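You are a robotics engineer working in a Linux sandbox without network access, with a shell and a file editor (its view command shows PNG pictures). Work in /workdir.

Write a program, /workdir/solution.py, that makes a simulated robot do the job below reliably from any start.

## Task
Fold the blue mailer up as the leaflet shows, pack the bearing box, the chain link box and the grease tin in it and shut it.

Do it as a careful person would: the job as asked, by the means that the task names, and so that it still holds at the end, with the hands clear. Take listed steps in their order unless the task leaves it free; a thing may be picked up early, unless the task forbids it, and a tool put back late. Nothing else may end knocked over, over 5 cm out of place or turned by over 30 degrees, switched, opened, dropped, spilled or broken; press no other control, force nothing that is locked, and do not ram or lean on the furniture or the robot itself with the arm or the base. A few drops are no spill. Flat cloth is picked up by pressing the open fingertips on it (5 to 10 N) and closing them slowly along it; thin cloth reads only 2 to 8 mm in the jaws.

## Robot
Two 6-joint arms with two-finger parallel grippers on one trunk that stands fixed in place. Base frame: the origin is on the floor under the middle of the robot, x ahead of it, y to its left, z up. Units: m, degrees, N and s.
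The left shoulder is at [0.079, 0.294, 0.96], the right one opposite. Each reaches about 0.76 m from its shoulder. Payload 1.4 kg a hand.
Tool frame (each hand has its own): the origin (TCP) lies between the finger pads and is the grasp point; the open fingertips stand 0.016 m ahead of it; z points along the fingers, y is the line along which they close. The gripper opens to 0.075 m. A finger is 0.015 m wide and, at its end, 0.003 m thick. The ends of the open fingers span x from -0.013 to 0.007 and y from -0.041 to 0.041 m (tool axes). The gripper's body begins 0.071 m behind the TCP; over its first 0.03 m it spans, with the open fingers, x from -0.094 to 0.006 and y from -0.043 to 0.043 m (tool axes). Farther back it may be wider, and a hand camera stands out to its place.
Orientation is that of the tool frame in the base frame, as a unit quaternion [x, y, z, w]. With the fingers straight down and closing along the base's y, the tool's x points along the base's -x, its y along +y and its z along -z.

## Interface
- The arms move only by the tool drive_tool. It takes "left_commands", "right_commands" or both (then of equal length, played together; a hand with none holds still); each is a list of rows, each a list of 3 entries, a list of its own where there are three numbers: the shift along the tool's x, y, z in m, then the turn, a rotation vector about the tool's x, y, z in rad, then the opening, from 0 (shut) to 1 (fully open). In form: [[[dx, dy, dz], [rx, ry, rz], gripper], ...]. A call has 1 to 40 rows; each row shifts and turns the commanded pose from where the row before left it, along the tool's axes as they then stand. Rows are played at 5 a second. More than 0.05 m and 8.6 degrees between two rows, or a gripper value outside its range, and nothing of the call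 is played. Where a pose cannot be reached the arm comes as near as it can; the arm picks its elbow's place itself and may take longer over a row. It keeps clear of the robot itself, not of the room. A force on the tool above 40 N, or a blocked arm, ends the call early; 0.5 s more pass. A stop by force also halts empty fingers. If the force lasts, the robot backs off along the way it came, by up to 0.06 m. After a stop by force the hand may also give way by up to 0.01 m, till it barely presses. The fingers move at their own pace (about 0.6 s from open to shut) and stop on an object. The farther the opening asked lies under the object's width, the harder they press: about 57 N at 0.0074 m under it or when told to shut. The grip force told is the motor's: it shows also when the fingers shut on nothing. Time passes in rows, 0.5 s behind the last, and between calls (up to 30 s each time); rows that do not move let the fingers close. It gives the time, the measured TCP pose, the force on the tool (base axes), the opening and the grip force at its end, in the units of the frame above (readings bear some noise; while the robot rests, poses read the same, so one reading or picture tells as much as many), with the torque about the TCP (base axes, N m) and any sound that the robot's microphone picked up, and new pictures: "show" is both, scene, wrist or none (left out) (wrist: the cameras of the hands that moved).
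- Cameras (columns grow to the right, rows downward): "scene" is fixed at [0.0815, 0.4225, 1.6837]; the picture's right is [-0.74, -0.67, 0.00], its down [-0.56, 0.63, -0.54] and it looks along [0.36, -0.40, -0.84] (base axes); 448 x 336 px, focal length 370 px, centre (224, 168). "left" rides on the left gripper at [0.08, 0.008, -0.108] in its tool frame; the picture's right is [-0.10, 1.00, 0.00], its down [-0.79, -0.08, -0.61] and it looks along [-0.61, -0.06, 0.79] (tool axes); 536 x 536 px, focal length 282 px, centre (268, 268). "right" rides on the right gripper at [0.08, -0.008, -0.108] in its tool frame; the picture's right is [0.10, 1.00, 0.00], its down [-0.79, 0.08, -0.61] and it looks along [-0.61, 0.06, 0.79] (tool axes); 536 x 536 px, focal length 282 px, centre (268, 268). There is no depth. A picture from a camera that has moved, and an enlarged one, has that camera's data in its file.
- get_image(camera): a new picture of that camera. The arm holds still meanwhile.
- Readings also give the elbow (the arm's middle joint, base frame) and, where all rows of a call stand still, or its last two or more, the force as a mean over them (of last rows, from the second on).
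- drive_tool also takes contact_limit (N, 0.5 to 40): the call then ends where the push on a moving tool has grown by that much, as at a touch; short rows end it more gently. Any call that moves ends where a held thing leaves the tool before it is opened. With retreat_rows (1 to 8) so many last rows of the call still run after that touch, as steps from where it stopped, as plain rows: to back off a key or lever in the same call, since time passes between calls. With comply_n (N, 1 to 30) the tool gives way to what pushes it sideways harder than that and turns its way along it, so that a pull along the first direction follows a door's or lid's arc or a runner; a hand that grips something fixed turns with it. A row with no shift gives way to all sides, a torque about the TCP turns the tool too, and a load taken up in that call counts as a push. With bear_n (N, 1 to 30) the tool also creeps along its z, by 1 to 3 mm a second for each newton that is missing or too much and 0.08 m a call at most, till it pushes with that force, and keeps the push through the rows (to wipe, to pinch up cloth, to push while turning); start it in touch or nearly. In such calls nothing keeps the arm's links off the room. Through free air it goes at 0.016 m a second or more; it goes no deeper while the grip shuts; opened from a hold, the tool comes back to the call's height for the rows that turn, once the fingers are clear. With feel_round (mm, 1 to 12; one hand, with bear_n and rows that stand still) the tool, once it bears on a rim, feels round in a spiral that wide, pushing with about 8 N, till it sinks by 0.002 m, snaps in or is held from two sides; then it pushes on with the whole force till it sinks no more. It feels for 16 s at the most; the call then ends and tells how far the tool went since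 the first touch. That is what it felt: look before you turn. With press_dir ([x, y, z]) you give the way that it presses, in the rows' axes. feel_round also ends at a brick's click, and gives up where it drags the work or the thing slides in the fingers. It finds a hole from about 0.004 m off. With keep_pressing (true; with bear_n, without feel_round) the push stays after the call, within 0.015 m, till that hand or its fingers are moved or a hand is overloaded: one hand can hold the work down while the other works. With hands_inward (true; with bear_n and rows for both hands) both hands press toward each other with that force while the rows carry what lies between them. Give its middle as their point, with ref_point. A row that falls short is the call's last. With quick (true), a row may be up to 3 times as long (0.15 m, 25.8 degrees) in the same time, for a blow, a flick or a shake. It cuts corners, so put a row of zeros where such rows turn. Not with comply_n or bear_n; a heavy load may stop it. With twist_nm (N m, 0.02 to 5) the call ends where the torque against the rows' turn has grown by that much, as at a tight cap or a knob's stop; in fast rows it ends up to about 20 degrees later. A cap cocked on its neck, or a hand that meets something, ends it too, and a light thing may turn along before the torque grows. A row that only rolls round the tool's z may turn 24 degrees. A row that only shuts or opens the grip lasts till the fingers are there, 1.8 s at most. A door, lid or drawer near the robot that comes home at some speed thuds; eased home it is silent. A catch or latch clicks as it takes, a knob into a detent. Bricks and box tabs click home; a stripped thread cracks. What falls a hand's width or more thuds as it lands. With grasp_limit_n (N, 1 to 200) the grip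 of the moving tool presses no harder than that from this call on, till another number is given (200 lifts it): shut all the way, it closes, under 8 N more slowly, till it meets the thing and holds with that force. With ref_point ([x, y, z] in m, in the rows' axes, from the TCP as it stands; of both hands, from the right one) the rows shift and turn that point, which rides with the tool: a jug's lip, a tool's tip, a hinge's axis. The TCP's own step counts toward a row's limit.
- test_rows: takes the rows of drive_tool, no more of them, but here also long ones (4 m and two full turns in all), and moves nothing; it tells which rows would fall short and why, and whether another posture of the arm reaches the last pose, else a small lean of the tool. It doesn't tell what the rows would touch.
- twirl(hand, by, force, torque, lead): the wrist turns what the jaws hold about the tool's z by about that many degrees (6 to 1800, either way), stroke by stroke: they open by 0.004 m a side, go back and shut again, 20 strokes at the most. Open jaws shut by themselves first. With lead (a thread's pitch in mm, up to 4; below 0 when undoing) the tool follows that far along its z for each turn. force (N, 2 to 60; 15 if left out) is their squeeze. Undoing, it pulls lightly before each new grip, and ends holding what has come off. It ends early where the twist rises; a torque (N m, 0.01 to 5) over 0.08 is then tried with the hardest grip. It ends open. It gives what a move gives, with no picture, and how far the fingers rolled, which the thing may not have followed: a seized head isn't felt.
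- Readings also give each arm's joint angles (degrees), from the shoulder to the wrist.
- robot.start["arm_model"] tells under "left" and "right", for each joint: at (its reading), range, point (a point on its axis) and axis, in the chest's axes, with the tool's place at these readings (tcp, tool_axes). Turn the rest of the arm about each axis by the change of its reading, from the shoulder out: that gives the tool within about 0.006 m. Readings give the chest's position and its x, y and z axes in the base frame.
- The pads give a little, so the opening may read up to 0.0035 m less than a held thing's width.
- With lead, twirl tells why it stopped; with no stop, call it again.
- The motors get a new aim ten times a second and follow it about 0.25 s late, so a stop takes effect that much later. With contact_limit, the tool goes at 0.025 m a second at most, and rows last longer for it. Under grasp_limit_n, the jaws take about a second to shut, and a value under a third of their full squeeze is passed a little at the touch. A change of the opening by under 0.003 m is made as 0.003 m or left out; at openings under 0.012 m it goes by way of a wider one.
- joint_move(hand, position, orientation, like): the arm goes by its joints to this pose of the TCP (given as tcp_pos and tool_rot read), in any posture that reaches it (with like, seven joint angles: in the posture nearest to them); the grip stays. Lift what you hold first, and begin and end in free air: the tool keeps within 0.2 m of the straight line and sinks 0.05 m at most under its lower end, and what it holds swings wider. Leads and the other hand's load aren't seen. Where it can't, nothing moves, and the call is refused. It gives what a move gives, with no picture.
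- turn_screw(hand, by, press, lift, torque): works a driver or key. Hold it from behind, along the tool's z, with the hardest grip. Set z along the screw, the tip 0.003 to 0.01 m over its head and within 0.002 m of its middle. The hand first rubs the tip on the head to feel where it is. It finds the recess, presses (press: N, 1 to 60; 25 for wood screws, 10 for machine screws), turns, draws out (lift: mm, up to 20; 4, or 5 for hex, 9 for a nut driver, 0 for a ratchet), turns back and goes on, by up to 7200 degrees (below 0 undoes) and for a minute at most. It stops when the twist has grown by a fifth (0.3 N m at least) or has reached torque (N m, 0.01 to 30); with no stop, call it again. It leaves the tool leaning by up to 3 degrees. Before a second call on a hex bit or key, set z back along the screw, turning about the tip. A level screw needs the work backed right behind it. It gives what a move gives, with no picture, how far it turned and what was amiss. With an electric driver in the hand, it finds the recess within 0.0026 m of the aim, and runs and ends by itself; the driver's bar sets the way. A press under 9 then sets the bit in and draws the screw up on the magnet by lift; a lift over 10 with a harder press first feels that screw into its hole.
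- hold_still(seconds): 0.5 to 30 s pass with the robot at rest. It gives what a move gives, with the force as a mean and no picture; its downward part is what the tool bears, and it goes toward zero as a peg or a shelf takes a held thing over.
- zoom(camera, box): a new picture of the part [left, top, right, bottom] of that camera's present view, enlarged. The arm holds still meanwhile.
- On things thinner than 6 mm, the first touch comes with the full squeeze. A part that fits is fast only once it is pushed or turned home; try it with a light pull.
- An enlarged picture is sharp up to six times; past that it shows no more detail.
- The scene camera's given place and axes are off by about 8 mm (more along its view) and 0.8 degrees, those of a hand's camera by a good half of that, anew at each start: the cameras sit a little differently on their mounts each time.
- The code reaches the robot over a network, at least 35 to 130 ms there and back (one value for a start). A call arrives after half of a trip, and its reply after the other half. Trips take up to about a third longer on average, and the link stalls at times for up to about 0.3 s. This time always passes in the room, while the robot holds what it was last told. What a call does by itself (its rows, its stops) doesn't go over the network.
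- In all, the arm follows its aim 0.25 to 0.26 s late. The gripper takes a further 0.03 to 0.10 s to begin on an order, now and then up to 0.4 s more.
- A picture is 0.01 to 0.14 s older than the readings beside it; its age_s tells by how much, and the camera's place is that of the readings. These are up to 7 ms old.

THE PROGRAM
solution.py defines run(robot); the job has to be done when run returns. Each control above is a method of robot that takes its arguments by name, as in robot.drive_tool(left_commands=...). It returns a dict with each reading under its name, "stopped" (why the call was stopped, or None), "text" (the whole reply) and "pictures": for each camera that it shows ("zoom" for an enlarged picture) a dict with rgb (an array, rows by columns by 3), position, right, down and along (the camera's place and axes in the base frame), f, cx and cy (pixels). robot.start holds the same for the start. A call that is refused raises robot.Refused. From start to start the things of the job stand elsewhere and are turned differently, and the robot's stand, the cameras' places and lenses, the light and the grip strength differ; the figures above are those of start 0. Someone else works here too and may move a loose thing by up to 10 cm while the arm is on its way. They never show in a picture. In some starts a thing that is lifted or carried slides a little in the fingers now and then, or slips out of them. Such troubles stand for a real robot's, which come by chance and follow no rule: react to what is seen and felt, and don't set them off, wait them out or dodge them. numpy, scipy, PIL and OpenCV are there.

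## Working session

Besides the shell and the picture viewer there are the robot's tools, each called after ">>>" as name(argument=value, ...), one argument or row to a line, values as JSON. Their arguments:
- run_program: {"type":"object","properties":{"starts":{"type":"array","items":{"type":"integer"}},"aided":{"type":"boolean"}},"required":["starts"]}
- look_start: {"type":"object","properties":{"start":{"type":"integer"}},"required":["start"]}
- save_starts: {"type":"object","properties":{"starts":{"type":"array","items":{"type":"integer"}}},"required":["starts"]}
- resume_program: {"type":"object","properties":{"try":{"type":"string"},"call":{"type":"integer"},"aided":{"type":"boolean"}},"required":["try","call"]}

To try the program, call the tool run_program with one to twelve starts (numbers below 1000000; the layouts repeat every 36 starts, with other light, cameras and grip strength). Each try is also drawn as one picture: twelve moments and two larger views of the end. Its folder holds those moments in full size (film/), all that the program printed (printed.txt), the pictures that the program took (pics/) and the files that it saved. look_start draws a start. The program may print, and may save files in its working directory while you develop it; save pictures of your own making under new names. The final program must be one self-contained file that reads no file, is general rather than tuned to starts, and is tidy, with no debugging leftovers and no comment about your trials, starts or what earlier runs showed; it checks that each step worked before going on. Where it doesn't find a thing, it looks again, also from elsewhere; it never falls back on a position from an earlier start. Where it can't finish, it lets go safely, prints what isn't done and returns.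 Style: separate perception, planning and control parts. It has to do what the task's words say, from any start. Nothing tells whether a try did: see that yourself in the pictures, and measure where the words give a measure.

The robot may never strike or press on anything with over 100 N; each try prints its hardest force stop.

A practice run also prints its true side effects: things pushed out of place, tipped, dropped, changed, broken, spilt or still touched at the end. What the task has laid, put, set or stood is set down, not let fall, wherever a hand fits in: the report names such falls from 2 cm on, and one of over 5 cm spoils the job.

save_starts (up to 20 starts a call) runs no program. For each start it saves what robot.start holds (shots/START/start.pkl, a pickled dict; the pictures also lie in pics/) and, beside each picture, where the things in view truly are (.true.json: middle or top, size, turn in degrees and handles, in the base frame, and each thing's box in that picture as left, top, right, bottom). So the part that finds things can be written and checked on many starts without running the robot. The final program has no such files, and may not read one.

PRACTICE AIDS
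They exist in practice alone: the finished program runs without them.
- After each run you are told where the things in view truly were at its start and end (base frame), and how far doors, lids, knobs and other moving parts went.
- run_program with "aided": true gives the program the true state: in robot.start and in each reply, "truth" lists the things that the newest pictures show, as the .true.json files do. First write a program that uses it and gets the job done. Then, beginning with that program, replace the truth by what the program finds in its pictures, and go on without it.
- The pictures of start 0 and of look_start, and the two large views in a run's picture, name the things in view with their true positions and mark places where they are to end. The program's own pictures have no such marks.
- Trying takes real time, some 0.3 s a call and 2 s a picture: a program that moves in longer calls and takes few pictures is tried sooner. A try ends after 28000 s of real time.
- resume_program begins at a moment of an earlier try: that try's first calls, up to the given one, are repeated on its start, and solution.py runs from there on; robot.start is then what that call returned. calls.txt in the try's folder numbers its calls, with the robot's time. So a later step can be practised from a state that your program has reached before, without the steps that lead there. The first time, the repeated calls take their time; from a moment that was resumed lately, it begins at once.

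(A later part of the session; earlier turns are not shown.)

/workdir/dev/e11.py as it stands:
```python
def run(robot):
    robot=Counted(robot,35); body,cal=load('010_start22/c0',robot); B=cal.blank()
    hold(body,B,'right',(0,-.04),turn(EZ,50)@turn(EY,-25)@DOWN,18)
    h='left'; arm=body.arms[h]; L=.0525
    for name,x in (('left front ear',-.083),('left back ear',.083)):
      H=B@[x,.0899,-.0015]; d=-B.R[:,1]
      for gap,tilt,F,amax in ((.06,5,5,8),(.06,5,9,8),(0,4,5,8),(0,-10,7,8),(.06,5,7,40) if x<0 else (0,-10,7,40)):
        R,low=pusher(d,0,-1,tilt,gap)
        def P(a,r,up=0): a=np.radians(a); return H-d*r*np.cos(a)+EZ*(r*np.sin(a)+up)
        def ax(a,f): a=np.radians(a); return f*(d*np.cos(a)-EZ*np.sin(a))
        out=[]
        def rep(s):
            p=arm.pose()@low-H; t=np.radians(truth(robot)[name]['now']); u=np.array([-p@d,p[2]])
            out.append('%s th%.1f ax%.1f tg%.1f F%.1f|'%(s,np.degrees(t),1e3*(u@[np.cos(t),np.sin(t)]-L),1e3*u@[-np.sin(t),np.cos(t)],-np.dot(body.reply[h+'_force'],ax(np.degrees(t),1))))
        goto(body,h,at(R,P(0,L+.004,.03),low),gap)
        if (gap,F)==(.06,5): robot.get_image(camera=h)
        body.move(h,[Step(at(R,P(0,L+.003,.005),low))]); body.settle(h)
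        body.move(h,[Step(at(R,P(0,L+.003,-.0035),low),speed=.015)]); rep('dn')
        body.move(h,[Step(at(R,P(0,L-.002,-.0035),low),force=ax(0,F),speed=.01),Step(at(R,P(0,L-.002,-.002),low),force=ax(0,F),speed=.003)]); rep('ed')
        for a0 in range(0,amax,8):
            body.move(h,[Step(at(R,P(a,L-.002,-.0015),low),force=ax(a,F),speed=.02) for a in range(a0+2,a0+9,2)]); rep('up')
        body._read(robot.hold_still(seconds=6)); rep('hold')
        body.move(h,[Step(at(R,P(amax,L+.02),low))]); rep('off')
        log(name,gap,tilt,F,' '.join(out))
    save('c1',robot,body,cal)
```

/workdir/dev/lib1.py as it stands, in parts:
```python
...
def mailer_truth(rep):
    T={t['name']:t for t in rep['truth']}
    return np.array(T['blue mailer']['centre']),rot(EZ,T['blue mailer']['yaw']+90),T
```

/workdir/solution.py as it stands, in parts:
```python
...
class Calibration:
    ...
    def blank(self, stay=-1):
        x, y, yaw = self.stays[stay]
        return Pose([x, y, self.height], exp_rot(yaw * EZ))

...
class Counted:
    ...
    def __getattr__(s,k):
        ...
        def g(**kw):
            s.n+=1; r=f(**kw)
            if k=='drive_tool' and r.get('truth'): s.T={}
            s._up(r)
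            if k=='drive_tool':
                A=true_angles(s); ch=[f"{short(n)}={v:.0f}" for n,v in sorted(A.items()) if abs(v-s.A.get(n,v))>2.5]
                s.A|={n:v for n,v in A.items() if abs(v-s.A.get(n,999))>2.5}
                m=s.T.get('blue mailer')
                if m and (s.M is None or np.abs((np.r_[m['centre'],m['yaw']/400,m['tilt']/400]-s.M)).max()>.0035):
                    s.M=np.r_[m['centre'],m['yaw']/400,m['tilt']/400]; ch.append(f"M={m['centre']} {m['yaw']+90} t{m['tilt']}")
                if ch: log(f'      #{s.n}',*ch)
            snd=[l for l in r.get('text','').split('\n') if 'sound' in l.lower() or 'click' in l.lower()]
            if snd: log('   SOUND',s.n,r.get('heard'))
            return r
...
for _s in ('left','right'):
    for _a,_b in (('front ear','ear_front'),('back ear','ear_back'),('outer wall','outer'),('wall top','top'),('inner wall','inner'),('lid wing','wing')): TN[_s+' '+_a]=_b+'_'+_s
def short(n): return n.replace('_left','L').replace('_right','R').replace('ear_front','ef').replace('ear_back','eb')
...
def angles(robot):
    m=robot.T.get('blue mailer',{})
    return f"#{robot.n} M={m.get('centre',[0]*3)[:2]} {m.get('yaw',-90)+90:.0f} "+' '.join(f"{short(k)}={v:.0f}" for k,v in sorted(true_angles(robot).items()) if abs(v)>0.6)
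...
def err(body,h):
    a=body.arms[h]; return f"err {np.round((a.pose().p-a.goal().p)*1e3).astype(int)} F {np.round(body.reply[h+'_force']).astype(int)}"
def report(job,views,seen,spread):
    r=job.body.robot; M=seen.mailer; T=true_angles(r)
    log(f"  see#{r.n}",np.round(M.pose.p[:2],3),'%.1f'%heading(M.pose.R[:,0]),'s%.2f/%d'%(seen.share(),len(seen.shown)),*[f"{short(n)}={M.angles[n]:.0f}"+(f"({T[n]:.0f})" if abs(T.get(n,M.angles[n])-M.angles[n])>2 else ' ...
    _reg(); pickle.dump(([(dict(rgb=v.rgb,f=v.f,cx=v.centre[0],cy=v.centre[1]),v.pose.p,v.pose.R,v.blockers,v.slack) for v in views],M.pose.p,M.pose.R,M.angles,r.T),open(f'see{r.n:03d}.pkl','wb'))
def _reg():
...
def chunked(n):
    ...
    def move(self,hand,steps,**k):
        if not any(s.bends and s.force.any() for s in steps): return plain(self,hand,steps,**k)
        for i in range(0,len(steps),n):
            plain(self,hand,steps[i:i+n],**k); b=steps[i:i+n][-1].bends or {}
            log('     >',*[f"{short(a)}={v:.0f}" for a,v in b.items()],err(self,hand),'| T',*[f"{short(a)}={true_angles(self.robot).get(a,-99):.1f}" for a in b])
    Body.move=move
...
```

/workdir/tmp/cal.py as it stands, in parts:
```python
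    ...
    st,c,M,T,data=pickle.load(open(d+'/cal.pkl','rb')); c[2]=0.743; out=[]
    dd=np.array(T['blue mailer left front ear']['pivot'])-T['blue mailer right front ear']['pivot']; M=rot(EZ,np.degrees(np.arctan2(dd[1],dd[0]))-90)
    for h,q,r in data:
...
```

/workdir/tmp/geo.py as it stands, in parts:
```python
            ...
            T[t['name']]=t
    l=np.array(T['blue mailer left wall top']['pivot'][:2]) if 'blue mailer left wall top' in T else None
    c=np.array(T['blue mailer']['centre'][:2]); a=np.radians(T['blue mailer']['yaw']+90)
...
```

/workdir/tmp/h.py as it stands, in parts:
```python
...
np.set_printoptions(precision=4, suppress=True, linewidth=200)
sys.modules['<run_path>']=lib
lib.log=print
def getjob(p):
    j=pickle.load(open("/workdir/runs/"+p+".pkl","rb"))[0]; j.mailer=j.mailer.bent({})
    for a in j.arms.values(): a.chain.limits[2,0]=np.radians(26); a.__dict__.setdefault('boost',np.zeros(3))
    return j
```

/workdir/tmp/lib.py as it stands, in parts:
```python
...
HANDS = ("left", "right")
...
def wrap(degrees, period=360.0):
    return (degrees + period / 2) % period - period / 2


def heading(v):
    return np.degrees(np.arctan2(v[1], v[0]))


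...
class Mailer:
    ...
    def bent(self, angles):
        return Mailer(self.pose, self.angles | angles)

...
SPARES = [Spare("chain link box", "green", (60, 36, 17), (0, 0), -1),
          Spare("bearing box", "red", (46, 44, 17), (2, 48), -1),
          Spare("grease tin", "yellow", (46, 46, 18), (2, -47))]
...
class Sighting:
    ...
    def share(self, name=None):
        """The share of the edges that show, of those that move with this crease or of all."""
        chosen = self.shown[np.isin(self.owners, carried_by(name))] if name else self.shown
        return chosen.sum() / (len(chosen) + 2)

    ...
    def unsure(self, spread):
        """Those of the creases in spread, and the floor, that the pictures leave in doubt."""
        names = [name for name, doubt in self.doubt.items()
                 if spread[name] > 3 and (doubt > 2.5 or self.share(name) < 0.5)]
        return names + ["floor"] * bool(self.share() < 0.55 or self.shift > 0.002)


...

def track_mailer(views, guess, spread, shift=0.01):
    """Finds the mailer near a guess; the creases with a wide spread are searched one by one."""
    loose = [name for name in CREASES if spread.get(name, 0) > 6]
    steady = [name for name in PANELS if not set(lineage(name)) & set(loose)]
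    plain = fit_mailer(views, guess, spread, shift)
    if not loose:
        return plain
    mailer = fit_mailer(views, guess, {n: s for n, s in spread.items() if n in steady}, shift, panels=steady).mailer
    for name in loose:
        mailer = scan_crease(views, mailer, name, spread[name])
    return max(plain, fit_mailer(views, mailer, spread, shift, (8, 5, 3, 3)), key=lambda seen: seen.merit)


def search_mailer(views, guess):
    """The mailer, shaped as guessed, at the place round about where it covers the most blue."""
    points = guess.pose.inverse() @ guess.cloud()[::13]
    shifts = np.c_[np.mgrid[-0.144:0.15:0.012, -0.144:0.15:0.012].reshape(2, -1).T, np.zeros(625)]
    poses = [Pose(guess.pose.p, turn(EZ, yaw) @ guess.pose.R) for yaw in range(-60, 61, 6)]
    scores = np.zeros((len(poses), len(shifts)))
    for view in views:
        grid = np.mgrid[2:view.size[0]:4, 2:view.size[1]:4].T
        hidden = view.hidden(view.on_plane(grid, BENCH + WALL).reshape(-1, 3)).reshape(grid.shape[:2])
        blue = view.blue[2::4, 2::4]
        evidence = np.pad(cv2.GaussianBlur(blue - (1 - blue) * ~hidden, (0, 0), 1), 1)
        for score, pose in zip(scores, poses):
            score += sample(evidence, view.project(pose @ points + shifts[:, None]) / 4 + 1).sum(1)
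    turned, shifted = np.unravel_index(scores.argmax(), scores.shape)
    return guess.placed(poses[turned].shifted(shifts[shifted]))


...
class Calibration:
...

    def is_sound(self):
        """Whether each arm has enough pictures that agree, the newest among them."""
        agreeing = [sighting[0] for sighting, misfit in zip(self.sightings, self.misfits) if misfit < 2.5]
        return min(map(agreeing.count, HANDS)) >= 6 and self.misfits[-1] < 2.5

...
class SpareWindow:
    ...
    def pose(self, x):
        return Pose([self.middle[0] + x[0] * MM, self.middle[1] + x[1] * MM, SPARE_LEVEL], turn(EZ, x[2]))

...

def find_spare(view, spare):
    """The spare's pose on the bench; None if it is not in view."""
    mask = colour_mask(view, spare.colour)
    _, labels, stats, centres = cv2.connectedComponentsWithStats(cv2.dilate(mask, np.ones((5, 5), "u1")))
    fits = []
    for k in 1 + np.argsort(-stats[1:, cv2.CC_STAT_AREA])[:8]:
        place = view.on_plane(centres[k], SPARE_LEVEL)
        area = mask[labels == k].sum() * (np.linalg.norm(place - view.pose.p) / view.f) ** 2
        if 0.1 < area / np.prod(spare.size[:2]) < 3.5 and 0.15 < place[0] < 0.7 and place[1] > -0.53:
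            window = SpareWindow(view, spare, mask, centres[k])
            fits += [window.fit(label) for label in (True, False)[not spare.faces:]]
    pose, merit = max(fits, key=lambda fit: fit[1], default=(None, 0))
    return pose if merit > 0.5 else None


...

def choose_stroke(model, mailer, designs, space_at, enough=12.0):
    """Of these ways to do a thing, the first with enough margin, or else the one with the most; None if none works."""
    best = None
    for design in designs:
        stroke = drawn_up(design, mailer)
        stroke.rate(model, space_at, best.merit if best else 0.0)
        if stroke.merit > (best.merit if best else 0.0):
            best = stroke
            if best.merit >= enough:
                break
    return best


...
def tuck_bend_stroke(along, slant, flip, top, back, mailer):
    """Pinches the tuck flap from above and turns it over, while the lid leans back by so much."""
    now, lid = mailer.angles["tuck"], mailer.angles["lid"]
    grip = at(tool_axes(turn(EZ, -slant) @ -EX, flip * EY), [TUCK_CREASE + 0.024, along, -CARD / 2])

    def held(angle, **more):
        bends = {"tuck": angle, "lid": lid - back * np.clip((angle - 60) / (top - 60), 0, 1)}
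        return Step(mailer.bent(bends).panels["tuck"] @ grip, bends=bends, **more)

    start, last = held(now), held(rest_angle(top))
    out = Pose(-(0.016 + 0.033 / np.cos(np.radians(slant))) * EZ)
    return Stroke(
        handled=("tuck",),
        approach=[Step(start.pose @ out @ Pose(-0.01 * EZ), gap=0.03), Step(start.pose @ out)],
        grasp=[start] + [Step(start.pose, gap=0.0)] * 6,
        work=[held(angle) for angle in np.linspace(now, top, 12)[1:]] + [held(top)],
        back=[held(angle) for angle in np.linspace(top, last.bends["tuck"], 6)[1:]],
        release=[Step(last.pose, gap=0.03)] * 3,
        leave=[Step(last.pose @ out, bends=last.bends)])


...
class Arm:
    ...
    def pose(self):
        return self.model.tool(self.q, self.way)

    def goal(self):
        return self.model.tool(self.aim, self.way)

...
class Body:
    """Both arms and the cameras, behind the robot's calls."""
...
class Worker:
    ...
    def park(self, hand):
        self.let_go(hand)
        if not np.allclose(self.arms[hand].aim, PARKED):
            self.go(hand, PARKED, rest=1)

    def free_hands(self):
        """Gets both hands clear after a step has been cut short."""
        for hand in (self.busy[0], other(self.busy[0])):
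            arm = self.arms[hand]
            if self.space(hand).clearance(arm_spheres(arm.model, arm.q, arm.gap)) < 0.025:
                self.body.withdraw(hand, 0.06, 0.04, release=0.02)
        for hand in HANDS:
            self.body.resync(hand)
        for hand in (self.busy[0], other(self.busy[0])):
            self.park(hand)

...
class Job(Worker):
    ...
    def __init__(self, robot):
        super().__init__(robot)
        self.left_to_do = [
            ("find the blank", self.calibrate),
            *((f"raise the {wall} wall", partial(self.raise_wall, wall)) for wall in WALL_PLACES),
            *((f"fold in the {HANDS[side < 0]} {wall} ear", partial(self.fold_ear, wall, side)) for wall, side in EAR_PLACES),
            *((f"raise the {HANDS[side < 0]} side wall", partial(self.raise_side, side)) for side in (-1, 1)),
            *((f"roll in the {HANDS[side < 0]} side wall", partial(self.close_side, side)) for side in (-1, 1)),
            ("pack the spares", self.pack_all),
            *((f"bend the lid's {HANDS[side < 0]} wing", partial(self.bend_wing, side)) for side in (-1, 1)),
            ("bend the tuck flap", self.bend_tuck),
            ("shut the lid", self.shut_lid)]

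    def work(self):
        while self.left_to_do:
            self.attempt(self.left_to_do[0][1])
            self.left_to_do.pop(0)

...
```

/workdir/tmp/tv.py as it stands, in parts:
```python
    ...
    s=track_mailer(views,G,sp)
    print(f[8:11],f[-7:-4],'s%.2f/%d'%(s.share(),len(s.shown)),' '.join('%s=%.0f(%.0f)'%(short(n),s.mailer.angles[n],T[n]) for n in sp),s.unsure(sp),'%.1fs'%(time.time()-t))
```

```bash
cd /workdir && cat dev/e_strokes.py
```

```text
# =============================================================================
# Planning: what the hands do
# =============================================================================

TIP = np.array([0, 0, 0.016])
SHOULDERS = {"left": np.array([0.06, 0.3, 0.96]), "right": np.array([0.06, -0.3, 0.96])}
PARKED = np.radians([-35, 0, 95, 80, 90, 0])
BENCH_FRONT = 0.34


def bench_place(x, y, yaw):
    return Pose([x, y, BENCH + CARD], turn(EZ, yaw))


# Where the mailer has to stand for the arms to reach each of its parts.
WALL_PLACES = {"back": bench_place(0.375, 0.23, 14), "front": bench_place(0.42, 0.232, -5)}
EAR_PLACES = dict.fromkeys([("back", 1), ("front", 1), ("front", -1)], bench_place(0.365, 0.235, 4)) | {
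    ("back", -1): bench_place(0.41, 0.222, -26)}
SIDE_PLACE = bench_place(0.372, 0.232, -3)


def at(R, point, tool_point=TIP):
    """The tool pose that has this point of the tool at that place."""
    return Pose(np.asarray(point) - R @ tool_point, R)


def leaning(hand, point, lean, swing=0.0, roll=0.0):
    """Fingers down, rolled, then leant away from the shoulder or, by swing, to a side of that."""
    return turn(EZ, heading(point - SHOULDERS[hand]) + swing) @ turn(EY, -lean) @ turn(EZ, roll) @ DOWN


def any_attitude(hand, point, chance):
    ahead, aside, roll = chance.uniform([-15, -35, -100], [55, 35, 100])
    swing = heading([ahead, aside])
    return leaning(hand, point, np.hypot(ahead, aside), swing, roll - swing)


def leading_corner(R, way=-EZ):
    """The point of the shut fingertips that, going this way, meets a face first."""
    return TIP + np.clip(8 * way @ R, -1, 1) * [0.0055, 0.0028, 0]


def survey_postures(model, hand, blank, count, chance):
    """Postures that look at the flat blank and together tell most about the arm's errors."""
    postures = []
    for _ in range(3000):
        point = blank.p + chance.uniform([-0.15, -0.2, 0.07], [0.12, 0.15, 0.18])
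        R = any_attitude(hand, point, chance)
        camera, sight = Pose(point, R) @ model.mount.p, R @ unit([-0.33, 0, 0.9])
        if sight[2] > -0.65 or camera[2] < 0.86 or camera[0] < 0.24 or point[0] < 0.28 or point[1] < -0.03:
            continue
        if np.linalg.norm(camera + sight * (blank.p[2] - camera[2]) / sight[2] - blank @ [0.03, 0, 0]) > 0.11:
            continue
        q, miss = model.solve(Pose(point, R), model.chain.home, margin=np.radians(8))
        if miss < 1e-4 and min(ROOM.clearance(arm_spheres(model, q, FULL_GAP)).min(), body_clearance(model.chain, q, FULL_GAP)) > 0.025:
            postures.append(q)
            if len(postures) == 50:
                break
    weights = np.diag([2000] * 3 + [300] * 3)
    lessons = [weights @ model.camera_jacobian(q, np.zeros(6)) * ArmModel.SPREAD for q in postures]
    known, chosen = np.eye(30), []
    for _ in range(min(count, len(postures))):
        k = int(np.argmax([np.linalg.slogdet(known + lesson.T @ lesson)[1] for lesson in lessons]))
        known += lessons[k].T @ lessons[k]
        lessons.pop(k)
        chosen.append(postures.pop(k))
    return sorted(chosen, key=lambda q: q[5])


def viewing_posture(model, view, hand, mailer, names, space, chance):
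    """A posture from which this hand's camera tells most about the mailer's place and these creases."""
    target = np.mean([mailer.panels[name] @ PANELS[name].outline.mean(0) for name in [*names, "floor"]], 0)
    options = []
    for _ in range(300):
        R = any_attitude(hand, target, chance)
        camera = target - R @ unit([-0.6, 0, 0.8]) * chance.uniform(0.2, 0.33)
        q = find_posture(model, at(R, camera, model.mount.p))
        if q is None or joint_margin(model, q) < 5:
            continue
        spheres = arm_spheres(model, q, 0.0)
        if space.clearance(spheres) < 0.02:
            continue
        there = view.taken_from(model.camera(q), np.vstack([spheres, space.other]))
        edges = EdgeSet(there, there.pose, mailer)
        rates = pixel_rates(mailer, names, edges.owners, edges.points, edges.slope) * np.r_[0.1, 0.1, [1] * (len(names) + 1)]
        options.append((np.trace(np.linalg.inv(rates.T @ rates + 10 * np.eye(len(names) + 3))), len(options), q))
        if len(options) == 14:
            break
    return min(options)[2] if options else None


def bracing(push, lift):
    return np.r_[-0.8 * push[:2], lift]


def drag_steps(pose, spot, force, start, goal):
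    path = np.array([start.toward(goal, k) @ spot for k in np.linspace(0, 1, 7)])
    return [Step(pose.shifted(b - path[0]), force=force * (0.6 * (b - a) / (np.linalg.norm(b - a) + 2e-4) - EZ))
            for a, b in zip(path, path[1:])]


def drag_spots(hand, mailer):
    """Flat parts of the mailer, in mm, on which this hand may press to slide it."""
    side = 1 if hand == "left" else -1
    if mailer.angles["back"] < 20:
        spots = [(20, 125), (0, 125), (40, 125), (0, 70)]
    else:
        spots = [(0, 185), (20, 185), (38, 185), (30, 150)]
    return [(x, side * y) for x, y in spots]


def press_stroke(hand, spot, attitude, mailer, force, gap=0.0, push=None, goal=None):
    """The fingertips press on a flat part of the mailer, to bear a push or to drag it to a goal."""
    point = mailer.pose @ spot
    R = leaning(hand, point, *attitude)
    down = at(R, point, leading_corner(R))
    parts = {"approach": [Step(down.shifted(0.05 * EZ), gap=gap), Step(down.shifted(0.008 * EZ))],
             "press": [Step(down, speed=0.02), Step(down, force=-force / 2 * EZ), Step(down, force=-force * EZ)]}
    if push is not None:
        parts["brace"] = [Step(down, force=bracing(push, -force))]
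    if goal is not None:
        parts["drag"] = drag_steps(down, spot, force, mailer.pose, goal)
    parts["approach"][0].fits = goal is None and point[0] > BENCH_FRONT or goal is not None and (goal @ spot)[0] > BENCH_FRONT
    return Stroke(**parts)


def press_designs(hand, spots, gap=0.0, **more):
    """With a gap, both fingertips have to touch, so the hand is not rolled."""
    attitudes = [(lean, swing, 0) for lean in (0, 15, 28, 40, 50) for swing in (0, -25, 25, -50, 50, -80, 80)]
    if not gap:
        attitudes += [(lean, swing, roll) for lean, swing, _ in attitudes if lean for roll in (-45, 45, -90, 90)]
    attitudes.sort(key=lambda a: a[0] + abs(a[1]) / 4 + abs(a[1] + a[2]) / 6)
    return [partial(press_stroke, hand, np.r_[spot, 0] * MM, attitude, gap=gap, **more)
            for spot in spots for attitude in attitudes]


class Swing:
    """Polar coordinates about a crease, at some distance along it."""

    def __init__(self, mailer, name, along=0.0):
        hinge, self.axis = mailer.crease(name)
        self.up = mailer.panels[PANELS[name].parent].R[:, 2]
        self.out = np.cross(self.up, self.axis)
        self.centre = hinge + along * self.axis

    def radial(self, angle):
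        return np.cos(np.radians(angle)) * self.out + np.sin(np.radians(angle)) * self.up

    def point(self, angle, radius, ahead=0.0):
        return self.centre + radius * self.radial(angle) + ahead * self.radial(angle + 90)


def pusher(way, lean, tilt, flip):
    """Orientation of shut fingers that push along a level way with their flat side, and
    their foremost corner. They point ahead by tilt, and sideways, off the robot, by lean."""
    side = np.cross(EZ, way)
    side *= np.sign(side @ [1, 0.3, 0])
    z = unit(side * np.sin(np.radians(lean)) - EZ * np.cos(np.radians(lean)) + way * np.tan(np.radians(tilt)))
    x = np.cross(way, z)
    R = tool_axes(z, x * np.sign(x @ side) * flip)
    return R, np.array([leading_corner(R)[0], 0.003 * np.sign(R[:, 1] @ way), TIP[2]])


def rest_angle(overbend):
    return 0.57 * (overbend - 10)


def spring_moment(name, angle, rest):
    """What it takes, in N m, to hold a flap at this angle that would rest at that one."""
    length = np.ptp(PANELS[name].outline @ PANELS[name].axis)
    return length * np.clip((angle - rest) / (10 + 0.75 * max(rest, 0)), 0, 1)


def lift_stroke(name, along, length, path, lean, flip, mailer):
    """Takes a flap up off the bench by friction, the fingers pushing on its edge as they rise,
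    and tips it over along a path of bends."""
    way = -Swing(mailer, name, along).out

    def slope(bends):
        return sum(bends.get(crease, 0) for crease in lineage(name))

    def step(shape, beyond, under, force=0.0, down=0.0, **more):
        R, corner = pusher(way, lean, np.interp(slope(shape), (20, 55), (-4, 10)), flip)
        swing = Swing(mailer.bent(shape), name, along)
        radial = swing.radial(shape[name])
        point = swing.point(shape[name], length + beyond) - under * (radial if radial @ way > 0 else EZ)
        return Step(at(R, point, corner), force=-force * radial - down * EZ, **more)

    def rising(bends):
        angle = slope(bends)
        under, force = np.interp(angle, (50, 80), (0.0015, 0.011)), np.interp(angle, (40, 75), (6, 0))
        return step(bends, -0.004, under, force, speed=0.008 + min(angle, 90) / 1800, bends=bends)

    flat, rest = {name: 0}, {crease: rest_angle(top) for crease, top in path[-1].items()}
    back = [{crease: top + k * (rest[crease] - top) for crease, top in path[-1].items()} for k in (0.25, 0.5, 0.75, 1)]
    clear = step(rest | {name: rest[name] - 10}, 0.014, 0, bends=rest)
    return Stroke(
        handled=tuple(panel for crease in path[-1] for panel in carried_by(crease)),
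        approach=[step(flat, 0.005, -0.04, gap=0.0), step(flat, 0.005, -0.006)],
        touch=[step(flat, 0.005, 0.002, speed=0.015)] + [step(flat, 0.005, 0.0025, down=4)] * 3
        + [step(flat, -0.004, 0.0025, 9, down=3, speed=0.01)] * 2 + [step(flat, -0.004, 0.0025, 7.5, down=1.5)] * 2,
        work=[step(flat, -0.004, 0.0015, 7, speed=0.002)] + [rising({name: a}) for a in range(3, 43, 3)]
        + [rising(bends) for bends in path],
        leave=[step(bends, -0.004, 0.008, bends=bends) for bends in back] + [clear, Step(clear.pose.shifted(0.025 * EZ))])


def ear_lifts(wall):
    ear = sided("ear_" + wall, 1)
    return [partial(lift_stroke, ear, -0.005 if wall == "back" else 0.005, 0.0525,
                    [{ear: angle} for angle in range(48, 112, 7)], 0, flip) for flip in (-1, 1)]


def curled(side, outer, roll):
    """The bends of a side wall whose inner half is rolled over by this angle."""
    return {sided("outer", side): outer, sided("inner", side): roll / 2}


def side_lifts(side):
    path = [curled(side, 0, roll) for roll in range(48, 105, 7)]
    return [partial(lift_stroke, sided("inner", side), 0.0, 0.0608, path, lean, flip)
            for lean in (0, 10, 18) for flip in (1, -1)]


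def side_panels(side):
    return tuple(sided(name, side) for name in ("outer", "top", "inner", "ear_front", "ear_back"))


def raise_side_stroke(side, along, lean, flip, mailer):
    """Shut fingers get behind the lifted inner wall and raise the outer wall by it."""
    outer, inner = sided("outer", side), sided("inner", side)
    wall = Swing(mailer, outer, side * along)

    def step(angle, roll, behind=0.0, force=0.0):
        bends, direction = curled(side, angle, roll), angle + roll
        R, corner = pusher(-wall.out, lean, 22, flip)
        edge = Swing(mailer.bent(bends), inner, side * along).point(roll / 2, 0.0608, -CARD / 2)
        face = max(direction, 83)
        point = edge - 0.025 * wall.radial(face) - behind * wall.radial(face + 90)
        return Step(at(R, point, corner), force=force * wall.radial(direction + 90), bends=bends)

    now, rolled = mailer.angles[outer], 2 * mailer.angles[inner]
    roll, rest = max(rolled + 12, 56), max(rolled, 32)
    start, clear = step(now, rolled, 0.012), step(46, rest, 0.015)
    return Stroke(
        handled=side_panels(side),
        approach=[Step(start.pose.shifted(0.04 * EZ), gap=0.0), start],
        work=[step(now, r, force=1) for r in np.linspace(rolled, roll, 3)]
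        + [step(angle, roll, force=1.5) for angle in np.linspace(now, 92, 10)[1:]],
        leave=[step(92 - 46 * k, roll + k * (rest - roll)) for k in np.linspace(0.2, 1, 5)]
        + [clear, Step(clear.pose.shifted(0.04 * EZ))])


def roll_stroke(side, along, lean, flip, mailer):
    """Astride the half raised side, one finger backs the outer wall while the other rolls the
    inner one over the ears and down; then the two pinch its tabs home."""
    outer, inner = sided("outer", side), sided("inner", side)
    wall = Swing(mailer, outer, side * along)

    def astride(angle, roll, radius, tilt, gap, behind=0.0, **more):
        """The outer fingertip is behind the outer wall, at this radius."""
        R, corner = pusher(-wall.out, lean, tilt, flip)
        corner[1] = -np.sign(corner[1]) * gap / 2
        return Step(at(R, wall.point(angle, radius, -CARD / 2 - behind), corner), gap=gap,
                    bends=curled(side, angle, roll), **more)

    def sweeping(angle, roll, behind=0.0, **more):
        """The inner fingertip is on the back of the inner wall; the hand opens as the wall rises."""
        tilt, gap, reach = (np.interp(angle, (45, 75, 90), values)
                            for values in ((22, 36, 44), (0.02, 0.046, 0.046), (0.036, 0.032, 0.028)))
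        R, corner = pusher(-wall.out, lean, tilt, flip)
        corner[1] = np.sign(corner[1]) * (gap / 2 + 0.002)
        bends = curled(side, angle, roll)
        point = Swing(mailer.bent(bends), inner, side * along).point(roll / 2, reach, -CARD / 2 - behind)
        return Step(at(R, point, corner), gap=gap, bends=bends, **more)

    now, rolled = mailer.angles[outer], 2 * mailer.angles[inner]
    roll, start = max(rolled, 62), sweeping(now, rolled, 0.014)
    sweep = [sweeping(now, (rolled + roll) / 2)] + [sweeping(angle, roll, force=-1.5 * wall.out)
                                                    for angle in np.linspace(now, 90, 7)]
    rolling = [astride(90, max(roll, r), radius * MM, tilt, gap * MM, force=-2 * EZ, speed=0.02)
               for r, radius, tilt, gap in ((75, 50, 35, 44), (90, 48, 25, 41), (115, 45, 10, 37),
                                            (135, 36, 3, 36), (150, 20, 0, 37))]
    pinched, ironed = (astride(90, 180, radius, 0, 0.01) for radius in (0.02, 0.01))
    stroke = Stroke(
        handled=side_panels(side),
        approach=[Step(start.pose.shifted(0.02 * (wall.out + EZ)), gap=start.gap), start],
        sweep=sweep + rolling[:2], work=rolling[2:],
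        pinch=[pinched] + [Step(pinched.pose, gap=0.0)] * 15,
        ease=[Step(pinched.pose)] * 6,
        iron=[Step(pinched.pose, force=-force * EZ) for force in (5, 10, 15)]
        + [Step(ironed.pose, force=-18 * EZ, speed=0.008)] * 2,
        relax=[Step(ironed.pose, force=-force * EZ) for force in (12, 6, 2)],
        leave=[Step(ironed.pose, gap=gap * MM) for gap in (13, 13, 13, 18, 24, 30, 30)]
        + [Step(ironed.pose.shifted(0.075 * EZ), bends=ironed.bends)])
    stroke.grips = {"pinch": 50, "ease": 14, "iron": 14, "relax": 14}
    return stroke


def side_designs(stroke, side):
    return [partial(stroke, side, along, lean, flip)
            for along in (-0.01, -0.018) for lean in (26, 32, 20, 38) for flip in (-1, 1)]


UPRIGHT = 87.5


def brace_stroke(side, out, lean, flip, mailer):
    """The open fingertips press on the top edges of two folded ears, so far out from the walls,
    and draw them together, which holds the front and the back wall upright."""
    ears = [sided("ear_front", side), sided("ear_back", side)]
    goal = {"front": UPRIGHT + 1, "back": UPRIGHT + 1} | dict.fromkeys(ears, 90)
    height = np.interp(out, (0.0271, 0.0525), (0.1152, 0.101))

    def step(share, force=0.0, **more):
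        bends = {name: mailer.angles[name] + share * (angle - mailer.angles[name]) for name, angle in goal.items()}
        front, back = (mailer.bent(bends).panels[ear] @ [x, side * (0.0899 + out), -CARD / 2]
                       for ear, x in zip(ears, (-height, height)))
        y = flip * unit(back - front)
        z = mailer.pose.R @ turn(EX, -side * lean) @ -EZ
        R = tool_axes(z - y * (z @ y), np.cross(y, z))
        gap = np.linalg.norm(back - front) - 0.006
        overhang = side * (mailer.pose.inverse() @ ((front + back) / 2))[1] - 0.0895
        inward = force * max(overhang, 0) / 0.055 + share
        step = Step(at(R, (front + back) / 2), gap=gap, bends=bends,
                    force=mailer.pose.R @ [0, -side * inward, -force], **more)
        step.fits = gap < FULL_GAP
        return step

    start = step(0)
    return Stroke(
        handled=tuple(ears),
        approach=[Step(start.pose.shifted(0.035 * EZ), gap=start.gap), Step(start.pose.shifted(0.008 * EZ))],
        press=[step(0, speed=0.015), step(0, 4), step(0, 8), step(0, 10)],
        work=[step(share, 10 + 4 * share) for share in np.linspace(0, 1, 9)[1:]])


def brace_designs(side):
    return [partial(brace_stroke, side, out, lean, flip)
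            for out in (0.034, 0.038, 0.042) for lean in (18, 24) for flip in (-1, 1)]


def carry_stroke(wall, slant, flip, path, mailer):
    """Pinches the wall's left ear and turns the wall by it, there and back to where it will rest.

    path: the ear's angle for some angles of the wall, from the lowest to the highest."""
    ear, outward = sided("ear_" + wall, 1), 1 if wall == "back" else -1
    now, ear_now, top = mailer.angles[wall], mailer.angles[ear], path[-1][0]
    spot = np.array([outward * (HALF_DEPTH + 0.034 + slant * 0.00022), 0.128, -CARD / 2])
    grip = Pose(spot, tool_axes(turn(EZ, -outward * slant) @ -EY, flip * outward * EX))

    def held(angle, ear_angle=None, **more):
        bends = {wall: angle, ear: np.interp(angle, *zip(*path)) if ear_angle is None else ear_angle}
        return Step(mailer.bent(bends).panels[ear] @ grip, bends=bends, **more)

    def bearing(angle):
        return held(angle, force=-np.interp(angle, (100, 160), (2, 5)) * EZ)

    def off(step, distance):
        return step.pose.shifted(distance * mailer.bent(step.bends).panels[ear].R[:, 1])

    lowest = np.clip(path[0][0], now, now + 10)
    rest = np.clip(rest_angle(top), lowest, 88)
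    first, start, last = held(lowest), held(now, ear_now), held(rest)
    start.pose.R = first.pose.R
    gap = 0.018 + 0.0007 * (abs(first.bends[ear] - ear_now) + lowest - now)
    angles = np.linspace(lowest, top, 2 + int(top - lowest) // 8)[1:]
    ears = [ear for _, ear in path]
    ear_rest = np.clip(max(ear_now, rest_angle(max(ears))), None, min(ears) + 30)
    return Stroke(
        handled=(ear,),
        approach=[Step(off(start, 0.052), gap=gap), Step(off(start, 0.038))],
        grasp=[Step(start.pose), Step(first.pose, gap=0.006, bends=first.bends), Step(first.pose, gap=0.0)],
        work=[bearing(a) for a in angles],
        back=[bearing(a) for a in angles[-2::-1] if a > rest + 3] + [last],
        release=[Step(last.pose, gap=0.024)] * 3,
        leave=[Step(off(last, 0.015) @ Pose(-0.03 * EZ), bends={wall: rest, ear: ear_rest})])


def carry_plans(wall):
    """Groups of ways to turn a wall by its ear, those that take it farthest first, with how far."""
    def group(slants, flip, paths):
        return paths[0][-1][0], [partial(carry_stroke, wall, slant, flip, path) for path in paths for slant in slants]

    if wall == "front":
        return [group((41, 37, 45), 1, [((0, ear), (60, 28), (85, 0), (105, -18), (120, -25)) for ear in (35, 48)])]
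    over = ((75, 25), (90, 8), (110, -12), (130, -25), (165, -33))
    return [group((39, 42, 36, 46), 1, [((low, ear), *over) for low in (46, 52) for ear in (32, 38, 26)]),
            group((36, 32, 28), -1, [((30, ear), (60, 65), (top, 60)) for top in (95, 88) for ear in (60, 70, 80)]),
            group((0, -5, -10), -1, [((0, ear), (20, 80), (top, 80)) for top in (62, 55) for ear in (50, 60, 70)])]


def tip_over_stroke(name, along, length, top, tilt, flip, mailer):
    """Gets behind the edge of a flap that stands off the bench, and pushes it over."""
    swing, now = Swing(mailer, name, along), mailer.angles[name]
    R, corner = pusher(-swing.out, 0, tilt, flip)
    rest = rest_angle(top)

    def step(angle, beyond=0.0, force=0.0, bend=None):
        under_edge = swing.point(min(angle, 90), length) + beyond * swing.out - 0.013 * EZ
        point = under_edge if angle < 90 else swing.point(angle, length - 0.013, -CARD / 2)
        return Step(at(R, point, corner), force=force * swing.radial(angle + 90), bends={name: bend or angle})

    first, clear = step(now, 0.014), step(min(rest, 90) - 18, 0.006, bend=rest)
    return Stroke(
        approach=[Step(first.pose.shifted(0.04 * EZ), gap=0.0), first],
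        work=[step(a, force=a / 60) for a in np.linspace(now, top, 2 + int(top - now) // 9)],
        leave=[step(a, bend=max(a, rest)) for a in np.linspace(top, min(rest, 90) - 10, 8)[1:]]
        + [clear, Step(clear.pose.shifted(0.035 * EZ))])


def tip_over_plans(wall):
    return [[partial(tip_over_stroke, wall, along, 0.0626, 168, tilt, flip) for tilt in (8, 16) for flip in (1, -1)]
            for along in (-0.03, 0.02)]


def push_stroke(name, along, radius, top, lever, first, last, mailer):
    """Pushes a flap round with the fingertips, and lets it spring back.

    lever: no part of the fingers may touch it nearer to its crease than this;
    first and last: the tool's orientations at the two ends of the push, in the mailer's frame."""
    swing, now = Swing(mailer, name, along), mailer.angles[name]
    rest = max(now, rest_angle(top))
    extent = (PANELS[name].outline - PANELS[name].hinge) @ PANELS[name].axis - along

    def step(angle, behind=0.0, force=0.0):
        R = mailer.pose.R @ Pose(R=first).toward(Pose(R=last), np.clip((angle - now) / (top - now), 0, 1)).R
        way = swing.radial(angle + 90)
        step = Step(at(R, swing.point(angle, radius, -CARD / 2 - behind), leading_corner(R, way)),
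                    force=force * way, bends={name: angle if force or behind > 0.01 else max(angle, rest)})
        centres, radii = step.pose @ HAND_SPHERES[:, :3] - swing.centre, HAND_SPHERES[:, 3]
        out, height = centres @ swing.radial(angle), centres @ swing.axis
        facing = (out > 0) & (out < radius + 0.012) & (height > extent.min() - radii / 2) & (height < extent.max() + radii / 2)
        allowed = np.where(out < lever, 0.0, 0.004) - behind / 2
        step.fits = not np.any(facing & (centres @ way + radii + CARD / 2 > allowed))
        return step

    start, clear = step(now, 0.013), step(rest - 5, 0.008)
    return Stroke(
        handled=(name,),
        approach=[Step(start.pose @ Pose(-0.055 * EZ), gap=0.0), start],
        work=[step(a, force=0.3 + 0.85 * spring_moment(name, a, now) / radius) for a in np.linspace(now, top, 2 + int(top - now) // 12)],
        leave=[step(a) for a in np.linspace(top, rest, 6)[1:]] + [clear, Step(clear.pose @ Pose(-0.06 * EZ))])


ATTITUDES = [turn(EZ, bearing) @ turn(EY, -lean) @ turn(EZ, roll) @ DOWN
             for lean, bearings in ((0, 1), (15, 6), (30, 12), (42, 16), (54, 18))
             for bearing in np.arange(bearings) * 360 / bearings for roll in range(0, 360, 30)]


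def steered_designs(model, mailer, design, space_at):
    """Fills in the two orientations of a design: pairs, near to each other, that suit its two ends."""
    firsts, lasts = [], []
    for R in ATTITUDES:
        stroke = design(R, R, mailer)
        work = stroke.parts["work"]
        for suited, steps in ((firsts, [work[0], *stroke.parts["approach"]]), (lasts, work[-1:])):
            end = Stroke(stroke.handled, end=steps)
            end.rate(model, space_at, 3.0)
            if end.merit > 3.0:
                suited.append((min(end.merit, 16), R, end.postures[0]))
    pairs = sorted(product(firsts, lasts), key=lambda pair: (
        6 * np.abs(pair[0][2] - pair[1][2]).sum() - min(pair[0][0], pair[1][0])))
    return [partial(design, first[1], last[1]) for first, last in pairs[:80]]


def seat_stroke(side, along, lean, flip, mailer):
    """The shut fingertips press on the top of the rolled side wall, which sends its tabs home."""
    wall = Swing(mailer, sided("outer", side), side * along)
    R, corner = pusher(-wall.out, lean, 0, flip)
    top = at(R, wall.point(90, 0.0645, 0.004), corner * [1, 0, 1])
    return Stroke(
        handled=side_panels(side),
        approach=[Step(top.shifted(0.03 * EZ), gap=0.0), Step(top.shifted(0.008 * EZ))],
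        work=[Step(top, speed=0.02)] + [Step(top, force=-force * EZ) for force in (4, 8, 12, 16, 20, 20, 20)],
        leave=[Step(top, force=-10 * EZ), Step(top), Step(top.shifted(0.035 * EZ))])


def slide_steps(pose, start, goal):
    """The steps of a hand that holds the mailer and slides it from start to goal."""
    return [Step(start.toward(goal, k) @ start.inverse() @ pose, force=-2 * EZ) for k in np.linspace(0, 1, 6)[1:]]


def clasp_stroke(name, along, lean, flip, mailer, force, push=None, goal=None):
    """The jaws take the front wall or a finished side wall, to bear a push or to slide the mailer to a goal."""
    wall = Swing(mailer, name, along)
    R, corner = pusher(-wall.out, lean, 0, flip)
    pose = at(R, wall.point(90, 0.036, 0.0033 * (name != "front")), corner * [1, 0, 1])
    parts = {"approach": [Step(pose.shifted(0.045 * EZ), gap=0.032), Step(pose)],
             "press": [Step(pose, gap=0.0)] * 9 + [Step(pose, force=-force * k * EZ) for k in (0.5, 1)]}
    if push is not None:
        parts["brace"] = [Step(pose, force=bracing(push, -force))]
    if goal is not None:
        parts["slide"] = slide_steps(pose, mailer.pose, goal)
    stroke = Stroke(("front",) if name == "front" else side_panels(int(np.sign(PANELS[name].hinge[1]))), **parts)
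    stroke.grips, stroke.clasps = {"press": 12}, True
    return stroke


def side_clasp_designs(side, **more):
    return [partial(clasp_stroke, sided("outer", side), side * along, lean, flip, **more)
            for along in (-0.01, -0.022) for lean in (26, 34, 18, 42) for flip in (-1, 1)]


def front_clasp_designs(side, **more):
    return [partial(clasp_stroke, "front", side * along, -side * lean, flip, **more)
            for along in (0.035, 0.05) for lean in (15, 25, 5, 35) for flip in (-1, 1)]


def seat_designs(side):
    return [partial(seat_stroke, side, along, lean, flip) for along in (0, -0.015) for lean in (26, 18, 34) for flip in (-1, 1)]
```

```bash
cd /workdir && python3 - <<'EOF'
import re
p='dev/g_job.py'; s=open(p).read()
s=s.replace('''        super().__init__(robot)
        self.left_to_do = [
''','''        super().__init__(robot)
        self.left_to_do = self.steps()

    def steps(self):
        return [
''')
open(p,'w').write(s)
EOF
mkdir -p dev/old && mv dev/e[0-9]*.py dev/y_*.py dev/fit0.py dev/kin.py dev/lib0.py dev/lib1.py dev/model.py dev/old/
cat > dev/x_dev.py <<'EOF'


# ---- development only ----
import pickle, time, os, sys, types, traceback
np.set_printoptions(precision=4, suppress=True, linewidth=200)
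def log(*a):
    open('log.txt','a').write(' '.join(str(x) for x in a)+'\n')
class Counted:
    def __init__(s,robot,n=0): s._r=robot; s.n=n; s.start=robot.start; s.Refused=robot.Refused; s.T={}; s.t=0; s._up(robot.start); s.A=true_angles(s); s.M=None; s.S={}
    def _up(s,r):
        s.t=r.get('time_s',s.t)
        if r.get('truth'): s.T=s.T|{t['name'].replace('blue mailer ',''):t for t in r['truth']}
    def __getattr__(s,k):
        if k.startswith('_'): raise AttributeError(k)
        f=getattr(s._r,k)
        def g(**kw):
            try: r=f(**kw)
            except s.Refused as e: log('   REFUSED',k,str(e)[:200]); raise
            finally: s.n+=1
            s._up(r)
            A=true_angles(s); ch=[f"{short(n)}={v:.0f}" for n,v in sorted(A.items()) if abs(v-s.A.get(n,v))>2.5 and not n.startswith('top')]
            s.A|={n:v for n,v in A.items() if abs(v-s.A.get(n,999))>2.5}
            m=s.T.get('blue mailer')
            if m and (s.M is None or np.abs((np.r_[m['centre'],m['yaw']/400,m['tilt']/400]-s.M)).max()>.0035):
                s.M=np.r_[m['centre'],m['yaw']/400,m['tilt']/400]; ch.append(f"M={m['centre']} {m['yaw']+90:.0f} t{m['tilt']:.0f}")
            for n,t in s.T.items():
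                if 'centre' in t and 'now' not in t and n!='blue mailer' and np.abs(np.subtract(t['centre'],s.S.setdefault(n,t['centre']))).max()>.008:
                    s.S[n]=t['centre']; ch.append(f"{n}={t['centre']}")
            if ch: log(f'      #{s.n}',*ch)
            if r.get('heard'): log('   SOUND',s.n,r.get('heard'))
            if r.get('stopped'): log('   STOP',s.n,r['stopped'][:160])
            return r
        return g
TN={'front wall':'front','back wall':'back','lid':'lid','tuck flap':'tuck'}
for _s in ('left','right'):
    for _a,_b in (('front ear','ear_front'),('back ear','ear_back'),('outer wall','outer'),('wall top','top'),('inner wall','inner'),('lid wing','wing')): TN[_s+' '+_a]=_b+'_'+_s
def short(n): return n.replace('_left','L').replace('_right','R').replace('ear_front','ef').replace('ear_back','eb')
def true_angles(robot): return {TN.get(k,k):t['now'] for k,t in robot.T.items() if 'now' in t}
def show_args(d):
    f=lambda a:('z%s'%np.round(a[:,2],1) if a.ndim==2 else str(np.round(a,3))) if isinstance(a,np.ndarray) else str(round(a,3) if isinstance(a,float) else '' if isinstance(a,(list,Pose)) else getattr(a,'name',a))
    return d.func.__name__[:-7]+' '+' '.join(map(f,d.args)).replace('  ',' ').replace('. ',' ')
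def err(body,h):
    a=body.arms[h]; return f"err {np.round((a.pose().p-a.goal().p)*1e3).astype(int)} F {np.round(body.reply[h+'_force']).astype(int)}"
def _reg():
    m=types.ModuleType('<run_path>'); m.__dict__.update(globals()); sys.modules['<run_path>']=m
def dump(name,views,M,T,guess=None,spread=None):
    pickle.dump(([(dict(rgb=v.rgb,f=v.f,cx=v.centre[0],cy=v.centre[1]),v.pose.p,v.pose.R,v.blockers,v.slack) for v in views],M.pose.p,M.pose.R,M.angles,T,guess and (guess.pose.p,guess.pose.R,guess.angles),spread),open(name+'.pkl','wb'))
def save(name,job):
    _reg(); body=job.body; keep=body.robot,body.reply,job.left_to_do; n=body.robot.n
    body.robot=body.reply=None; job.left_to_do=len(job.left_to_do)
    try: pickle.dump((job,n),open(name+'.pkl','wb'))
    finally: body.robot,body.reply,job.left_to_do=keep
def load(path,robot):
    _reg(); job,n=pickle.load(open('/workdir/runs/'+path+'.pkl','rb')); job.body.robot=Counted(robot,n); job.body.reply=robot.start
    job.left_to_do=job.steps()[-job.left_to_do:]
    if job.mailer: job.mailer=job.mailer.bent({})
    job.spares={[s for s in SPARES if s.name==k.name][0]:v for k,v in job.spares.items()}
    job.tray={[s for s in SPARES if s.name==k.name][0]:v for k,v in job.tray.items()}
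    JOB[:]=[job]
    return job
JOB=[]
def around(owner,name):
    def deco(f):
        plain=owner[name] if isinstance(owner,dict) else getattr(owner,name)
        def g(*a,**k): return f(plain,*a,**k)
        g.__name__=g.__qualname__=name
        if isinstance(owner,dict): owner[name]=g
        else: setattr(owner,name,g)
    return deco
@around(Worker,'__init__')
def _(plain,job,robot): plain(job,Counted(robot)); JOB[:]=[job]
@around(globals(),'choose_stroke')
def _(plain,model,mailer,designs,*a):
    t=time.process_time(); s=plain(model,mailer,designs,*a); h='L' if model.chain.points[0][1]>0 else 'R'
    log('plan',h,(show_args(s.design)+' m%.0f'%s.merit) if s else 'NONE '+(designs[0].func.__name__ if len(designs) else ''),'%.0fs'%(time.process_time()-t) if time.process_time()-t>4 else ''); return s
@around(globals(),'track_mailer')
def _(plain,views,guess,spread,*a):
    seen=plain(views,guess,spread,*a); r=JOB[0].body.robot; M=seen.mailer; T=true_angles(r); un=seen.unsure(spread)
    off=[n for n in spread if abs(T.get(n,M.angles[n])-M.angles[n])>2.5]
    log(f"  see#{r.n}",np.round(M.pose.p[:2],3),'%.0f'%heading(M.pose.R[:,0]),'s%.2f/%d'%(seen.share(),len(seen.shown)),*[f"{short(n)}={M.angles[n]:.0f}"+(f"({T[n]:.0f})" if n in off else '') for n in spread if spread[n]>3 or n in off],[short(n) for n in un] or '')
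    if un or off or not T: dump(f'see{r.n:03d}',views,M,r.T,guess,spread)
    return seen
@around(globals(),'search_mailer')
def _(plain,views,guess):
    m=plain(views,guess); log('  SEARCH',np.round(m.pose.p[:2],3),'%.0f'%heading(m.pose.R[:,0])); return m
@around(globals(),'find_spare')
def _(plain,view,s):
    f=plain(view,s); job=JOB[0]; r=job.body.robot; t=r.T.get(s.name)
    log(f'  spare#{r.n}',s.name[:2]+(' -' if f is None else f" {np.round(f.p[:2],3)}"+(f" d{np.round((f.p[:2]-t['centre'][:2])*1e3)} {wrap(heading(f.R[:,0])-t['yaw'],180)*s.faces:.0f}" if t else '')))
    dump(f'spa{r.n:03d}',[view],job.mailer,r.T); return f
@around(Calibration,'is_sound')
def _(plain,c):
    log('  misfits',np.round(c.misfits,1).tolist(),'tips',list(c.tips),np.round(c.blank.p[:2],3),'%.0f'%heading(c.blank.R[:,0])); return plain(c)
@around(Job,'attempt')
def _(plain,job,step):
    k=len(job.steps())-len(job.left_to_do); save('s%02d'%k,job)
    log('STAGE s%02d'%k,job.left_to_do[0][0],'#%d'%job.body.robot.n,'t%.0f'%job.body.robot.t)
    if k>=STOP_AT[0]: raise SystemExit
    return plain(job,step)
STOP_AT=[99]
@around(JobFailed,'__init__')
def _(plain,e,*a):
    plain(e,*a); log('FAIL',str(a[0])[:200],[f.name for f in traceback.extract_stack()[-9:-2] if f.name not in ('g','_')])
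for _n in ('drag','slide'):
    @around(Worker,_n)
    def _(plain,job,goal,_n=_n): log(_n,np.round(goal.p[:2],3),'%.0f'%heading(goal.R[:,0])); return plain(job,goal)
@around(Worker,'free_hands')
def _(plain,job): log('free_hands #%d'%job.body.robot.n); return plain(job)
def guarded(f):
    def run(robot):
        try: f(robot); log('END #%d'%JOB[0].body.robot.n,'t%.0f'%JOB[0].body.robot.t)
        except SystemExit: pass
        except Exception as e: log("EXC",repr(e)[:600],[(f.name,f.lineno) for f in traceback.extract_tb(e.__traceback__) if f.name not in ('g','_')][2:])
    return run
run=guarded(run)
def resume(path,stop=99,before=None):
    STOP_AT[0]=stop
    def go(robot):
        job=load(path,robot)
        if before: before(job)
        job.work()
        for hand in HANDS: job.park(hand)
    return guarded(go)
def chunked(n):
    plain=Body.move
    def move(self,hand,steps,**k):
        if not any(s.bends for s in steps): return plain(self,hand,steps,**k)
        for i in range(0,len(steps),n):
            plain(self,hand,steps[i:i+n],**k); b=steps[i:i+n][-1].bends or {}
            log('     >',*[f"{short(a)}={v:.0f}" for a,v in b.items()],err(self,hand),'| T',*[f"{short(a)}={true_angles(self.robot).get(a,-99):.1f}" for a in b])
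    Body.move=move
EOF
cat > dev/lib.sh <<'EOF'
cd /workdir; cat dev/[a-w]_*.py dev/x_dev.py > tmp/lib.py
EOF
sh dev/lib.sh; python3 -c "
import sys; sys.path.insert(0,'tmp'); import lib; print('ok')"
ls runs | tail -32 | tr '\n' ' '; ls runs/051* | head -60 | tr '\n' ' '; python3 -c "
import json;d=json.load(open('shots/3/pics/'+[f for f in __import__('os').listdir('shots/3/pics') if 'scene.true' in f][0]));print(json.dumps(d)[:1500])"
```

```text
ok
051_start0 051_start13 051_start5 051_start9 052_start0 053_start0 054_start0 055_start0 056_start0 057_start0 058_start0 059_start0 060_start0 061_start0 062_start0 063_start0 064_start0 065_start0 066_start0 067_start0 068_start0 069_start0 070_start0 071_start0 072_start0 073_start0 074_start0 075_start0 076_start0 077_start0 078_start0 079_start0 runs/051_start0: a.pkl b.pkl c.pkl calls.txt d3.pkl d4.pkl d5.pkl film film.png k297.pkl k299.pkl k301.pkl k311.pkl k313.pkl k315.pkl k317.pkl k319.pkl k321.pkl log.txt pics printed.txt s281.pkl s292.pkl s296approach.png s298press.png s300work.png s310approach.png s312sweep.png s314work.png s316work2.png s318pinch.png s320leave.png see038.pkl see043.pkl see046.pkl see049.pkl see056.pkl see062.pkl see068.pkl see076.pkl see082.pkl see090.pkl see097.pkl see107.pkl see112.pkl see117.pkl see120.pkl see127.pkl see134.pkl see136.pkl see142.pkl see151.pkl see157.pkl see162.pkl see164.pkl see170.pkl see175.pkl see177.pkl see182.pkl {"time_s": 0.0, "things": [{"name": "blue mailer", "centre": [0.465, 0.179, 0.741], "size": [0.186, 0.113, 0.003], "yaw": -71.0, "tilt": 0, "foot_top_z": [0.74, 0.743], "box": [172, 180, 219, 199]}, {"name": "bearing box", "centre": [0.524, -0.175, 0.752], "size": [0.046, 0.044, 0.017], "yaw": -86.0, "tilt": 0, "foot_top_z": [0.744, 0.761], "box": [245, 210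, 262, 222]}, {"name": "blue mailer inside", "top": [0.469, 0.181, 0.743], "size": [0.142, 0.086], "yaw": -71.0}, {"name": "chain link box", "centre": [0.45, -0.175, 0.752], "size": [0.06, 0.036, 0.017], "yaw": -93.0, "tilt": 0, "foot_top_z": [0.744, 0.761], "box": [227, 214, 244, 227]}, {"name": "grease tin", "centre": [0.378, -0.175, 0.753], "size": [0.046, 0.046, 0.018], "yaw": -90.0, "tilt": 0, "foot_top_z": [0.744, 0.762], "box": [211, 219, 225, 230]}, {"name": "blue mailer front wall", "centre": [0.382, 0.151, 0.741], "moves": "turns", "axis": [-0.32, 0.95, 0.0], "pivot": [0.412, 0.161, 0.741], "now": 0.0, "shut_open": [90.0, 0.0], "box": [161, 187, 202, 204]}, {"name": "blue mailer left front ear", "centre": [0.346, 0.26, 0.741], "handles": [[0.343, 0.28, 0.741]], "moves": "turns", "axis": [0.95, 0.32, 0.0], "pivot": [0.352, 0.236, 0.741], "now": -0.0, "shut_open": [90.0, 0.0], "box": [159, 184, 170, 191]}, {"name": "blue mailer left outer wall", "centre": [0.425, 0.298, 0.741], "moves": "turns", "axis": [0.95, 0.32, 0.0], "pivot": [0.435, 0.268, 0.741], "now": -0.0, "shut_open": [90.0, 0.0], "box": [161, 176, 190, 1
```

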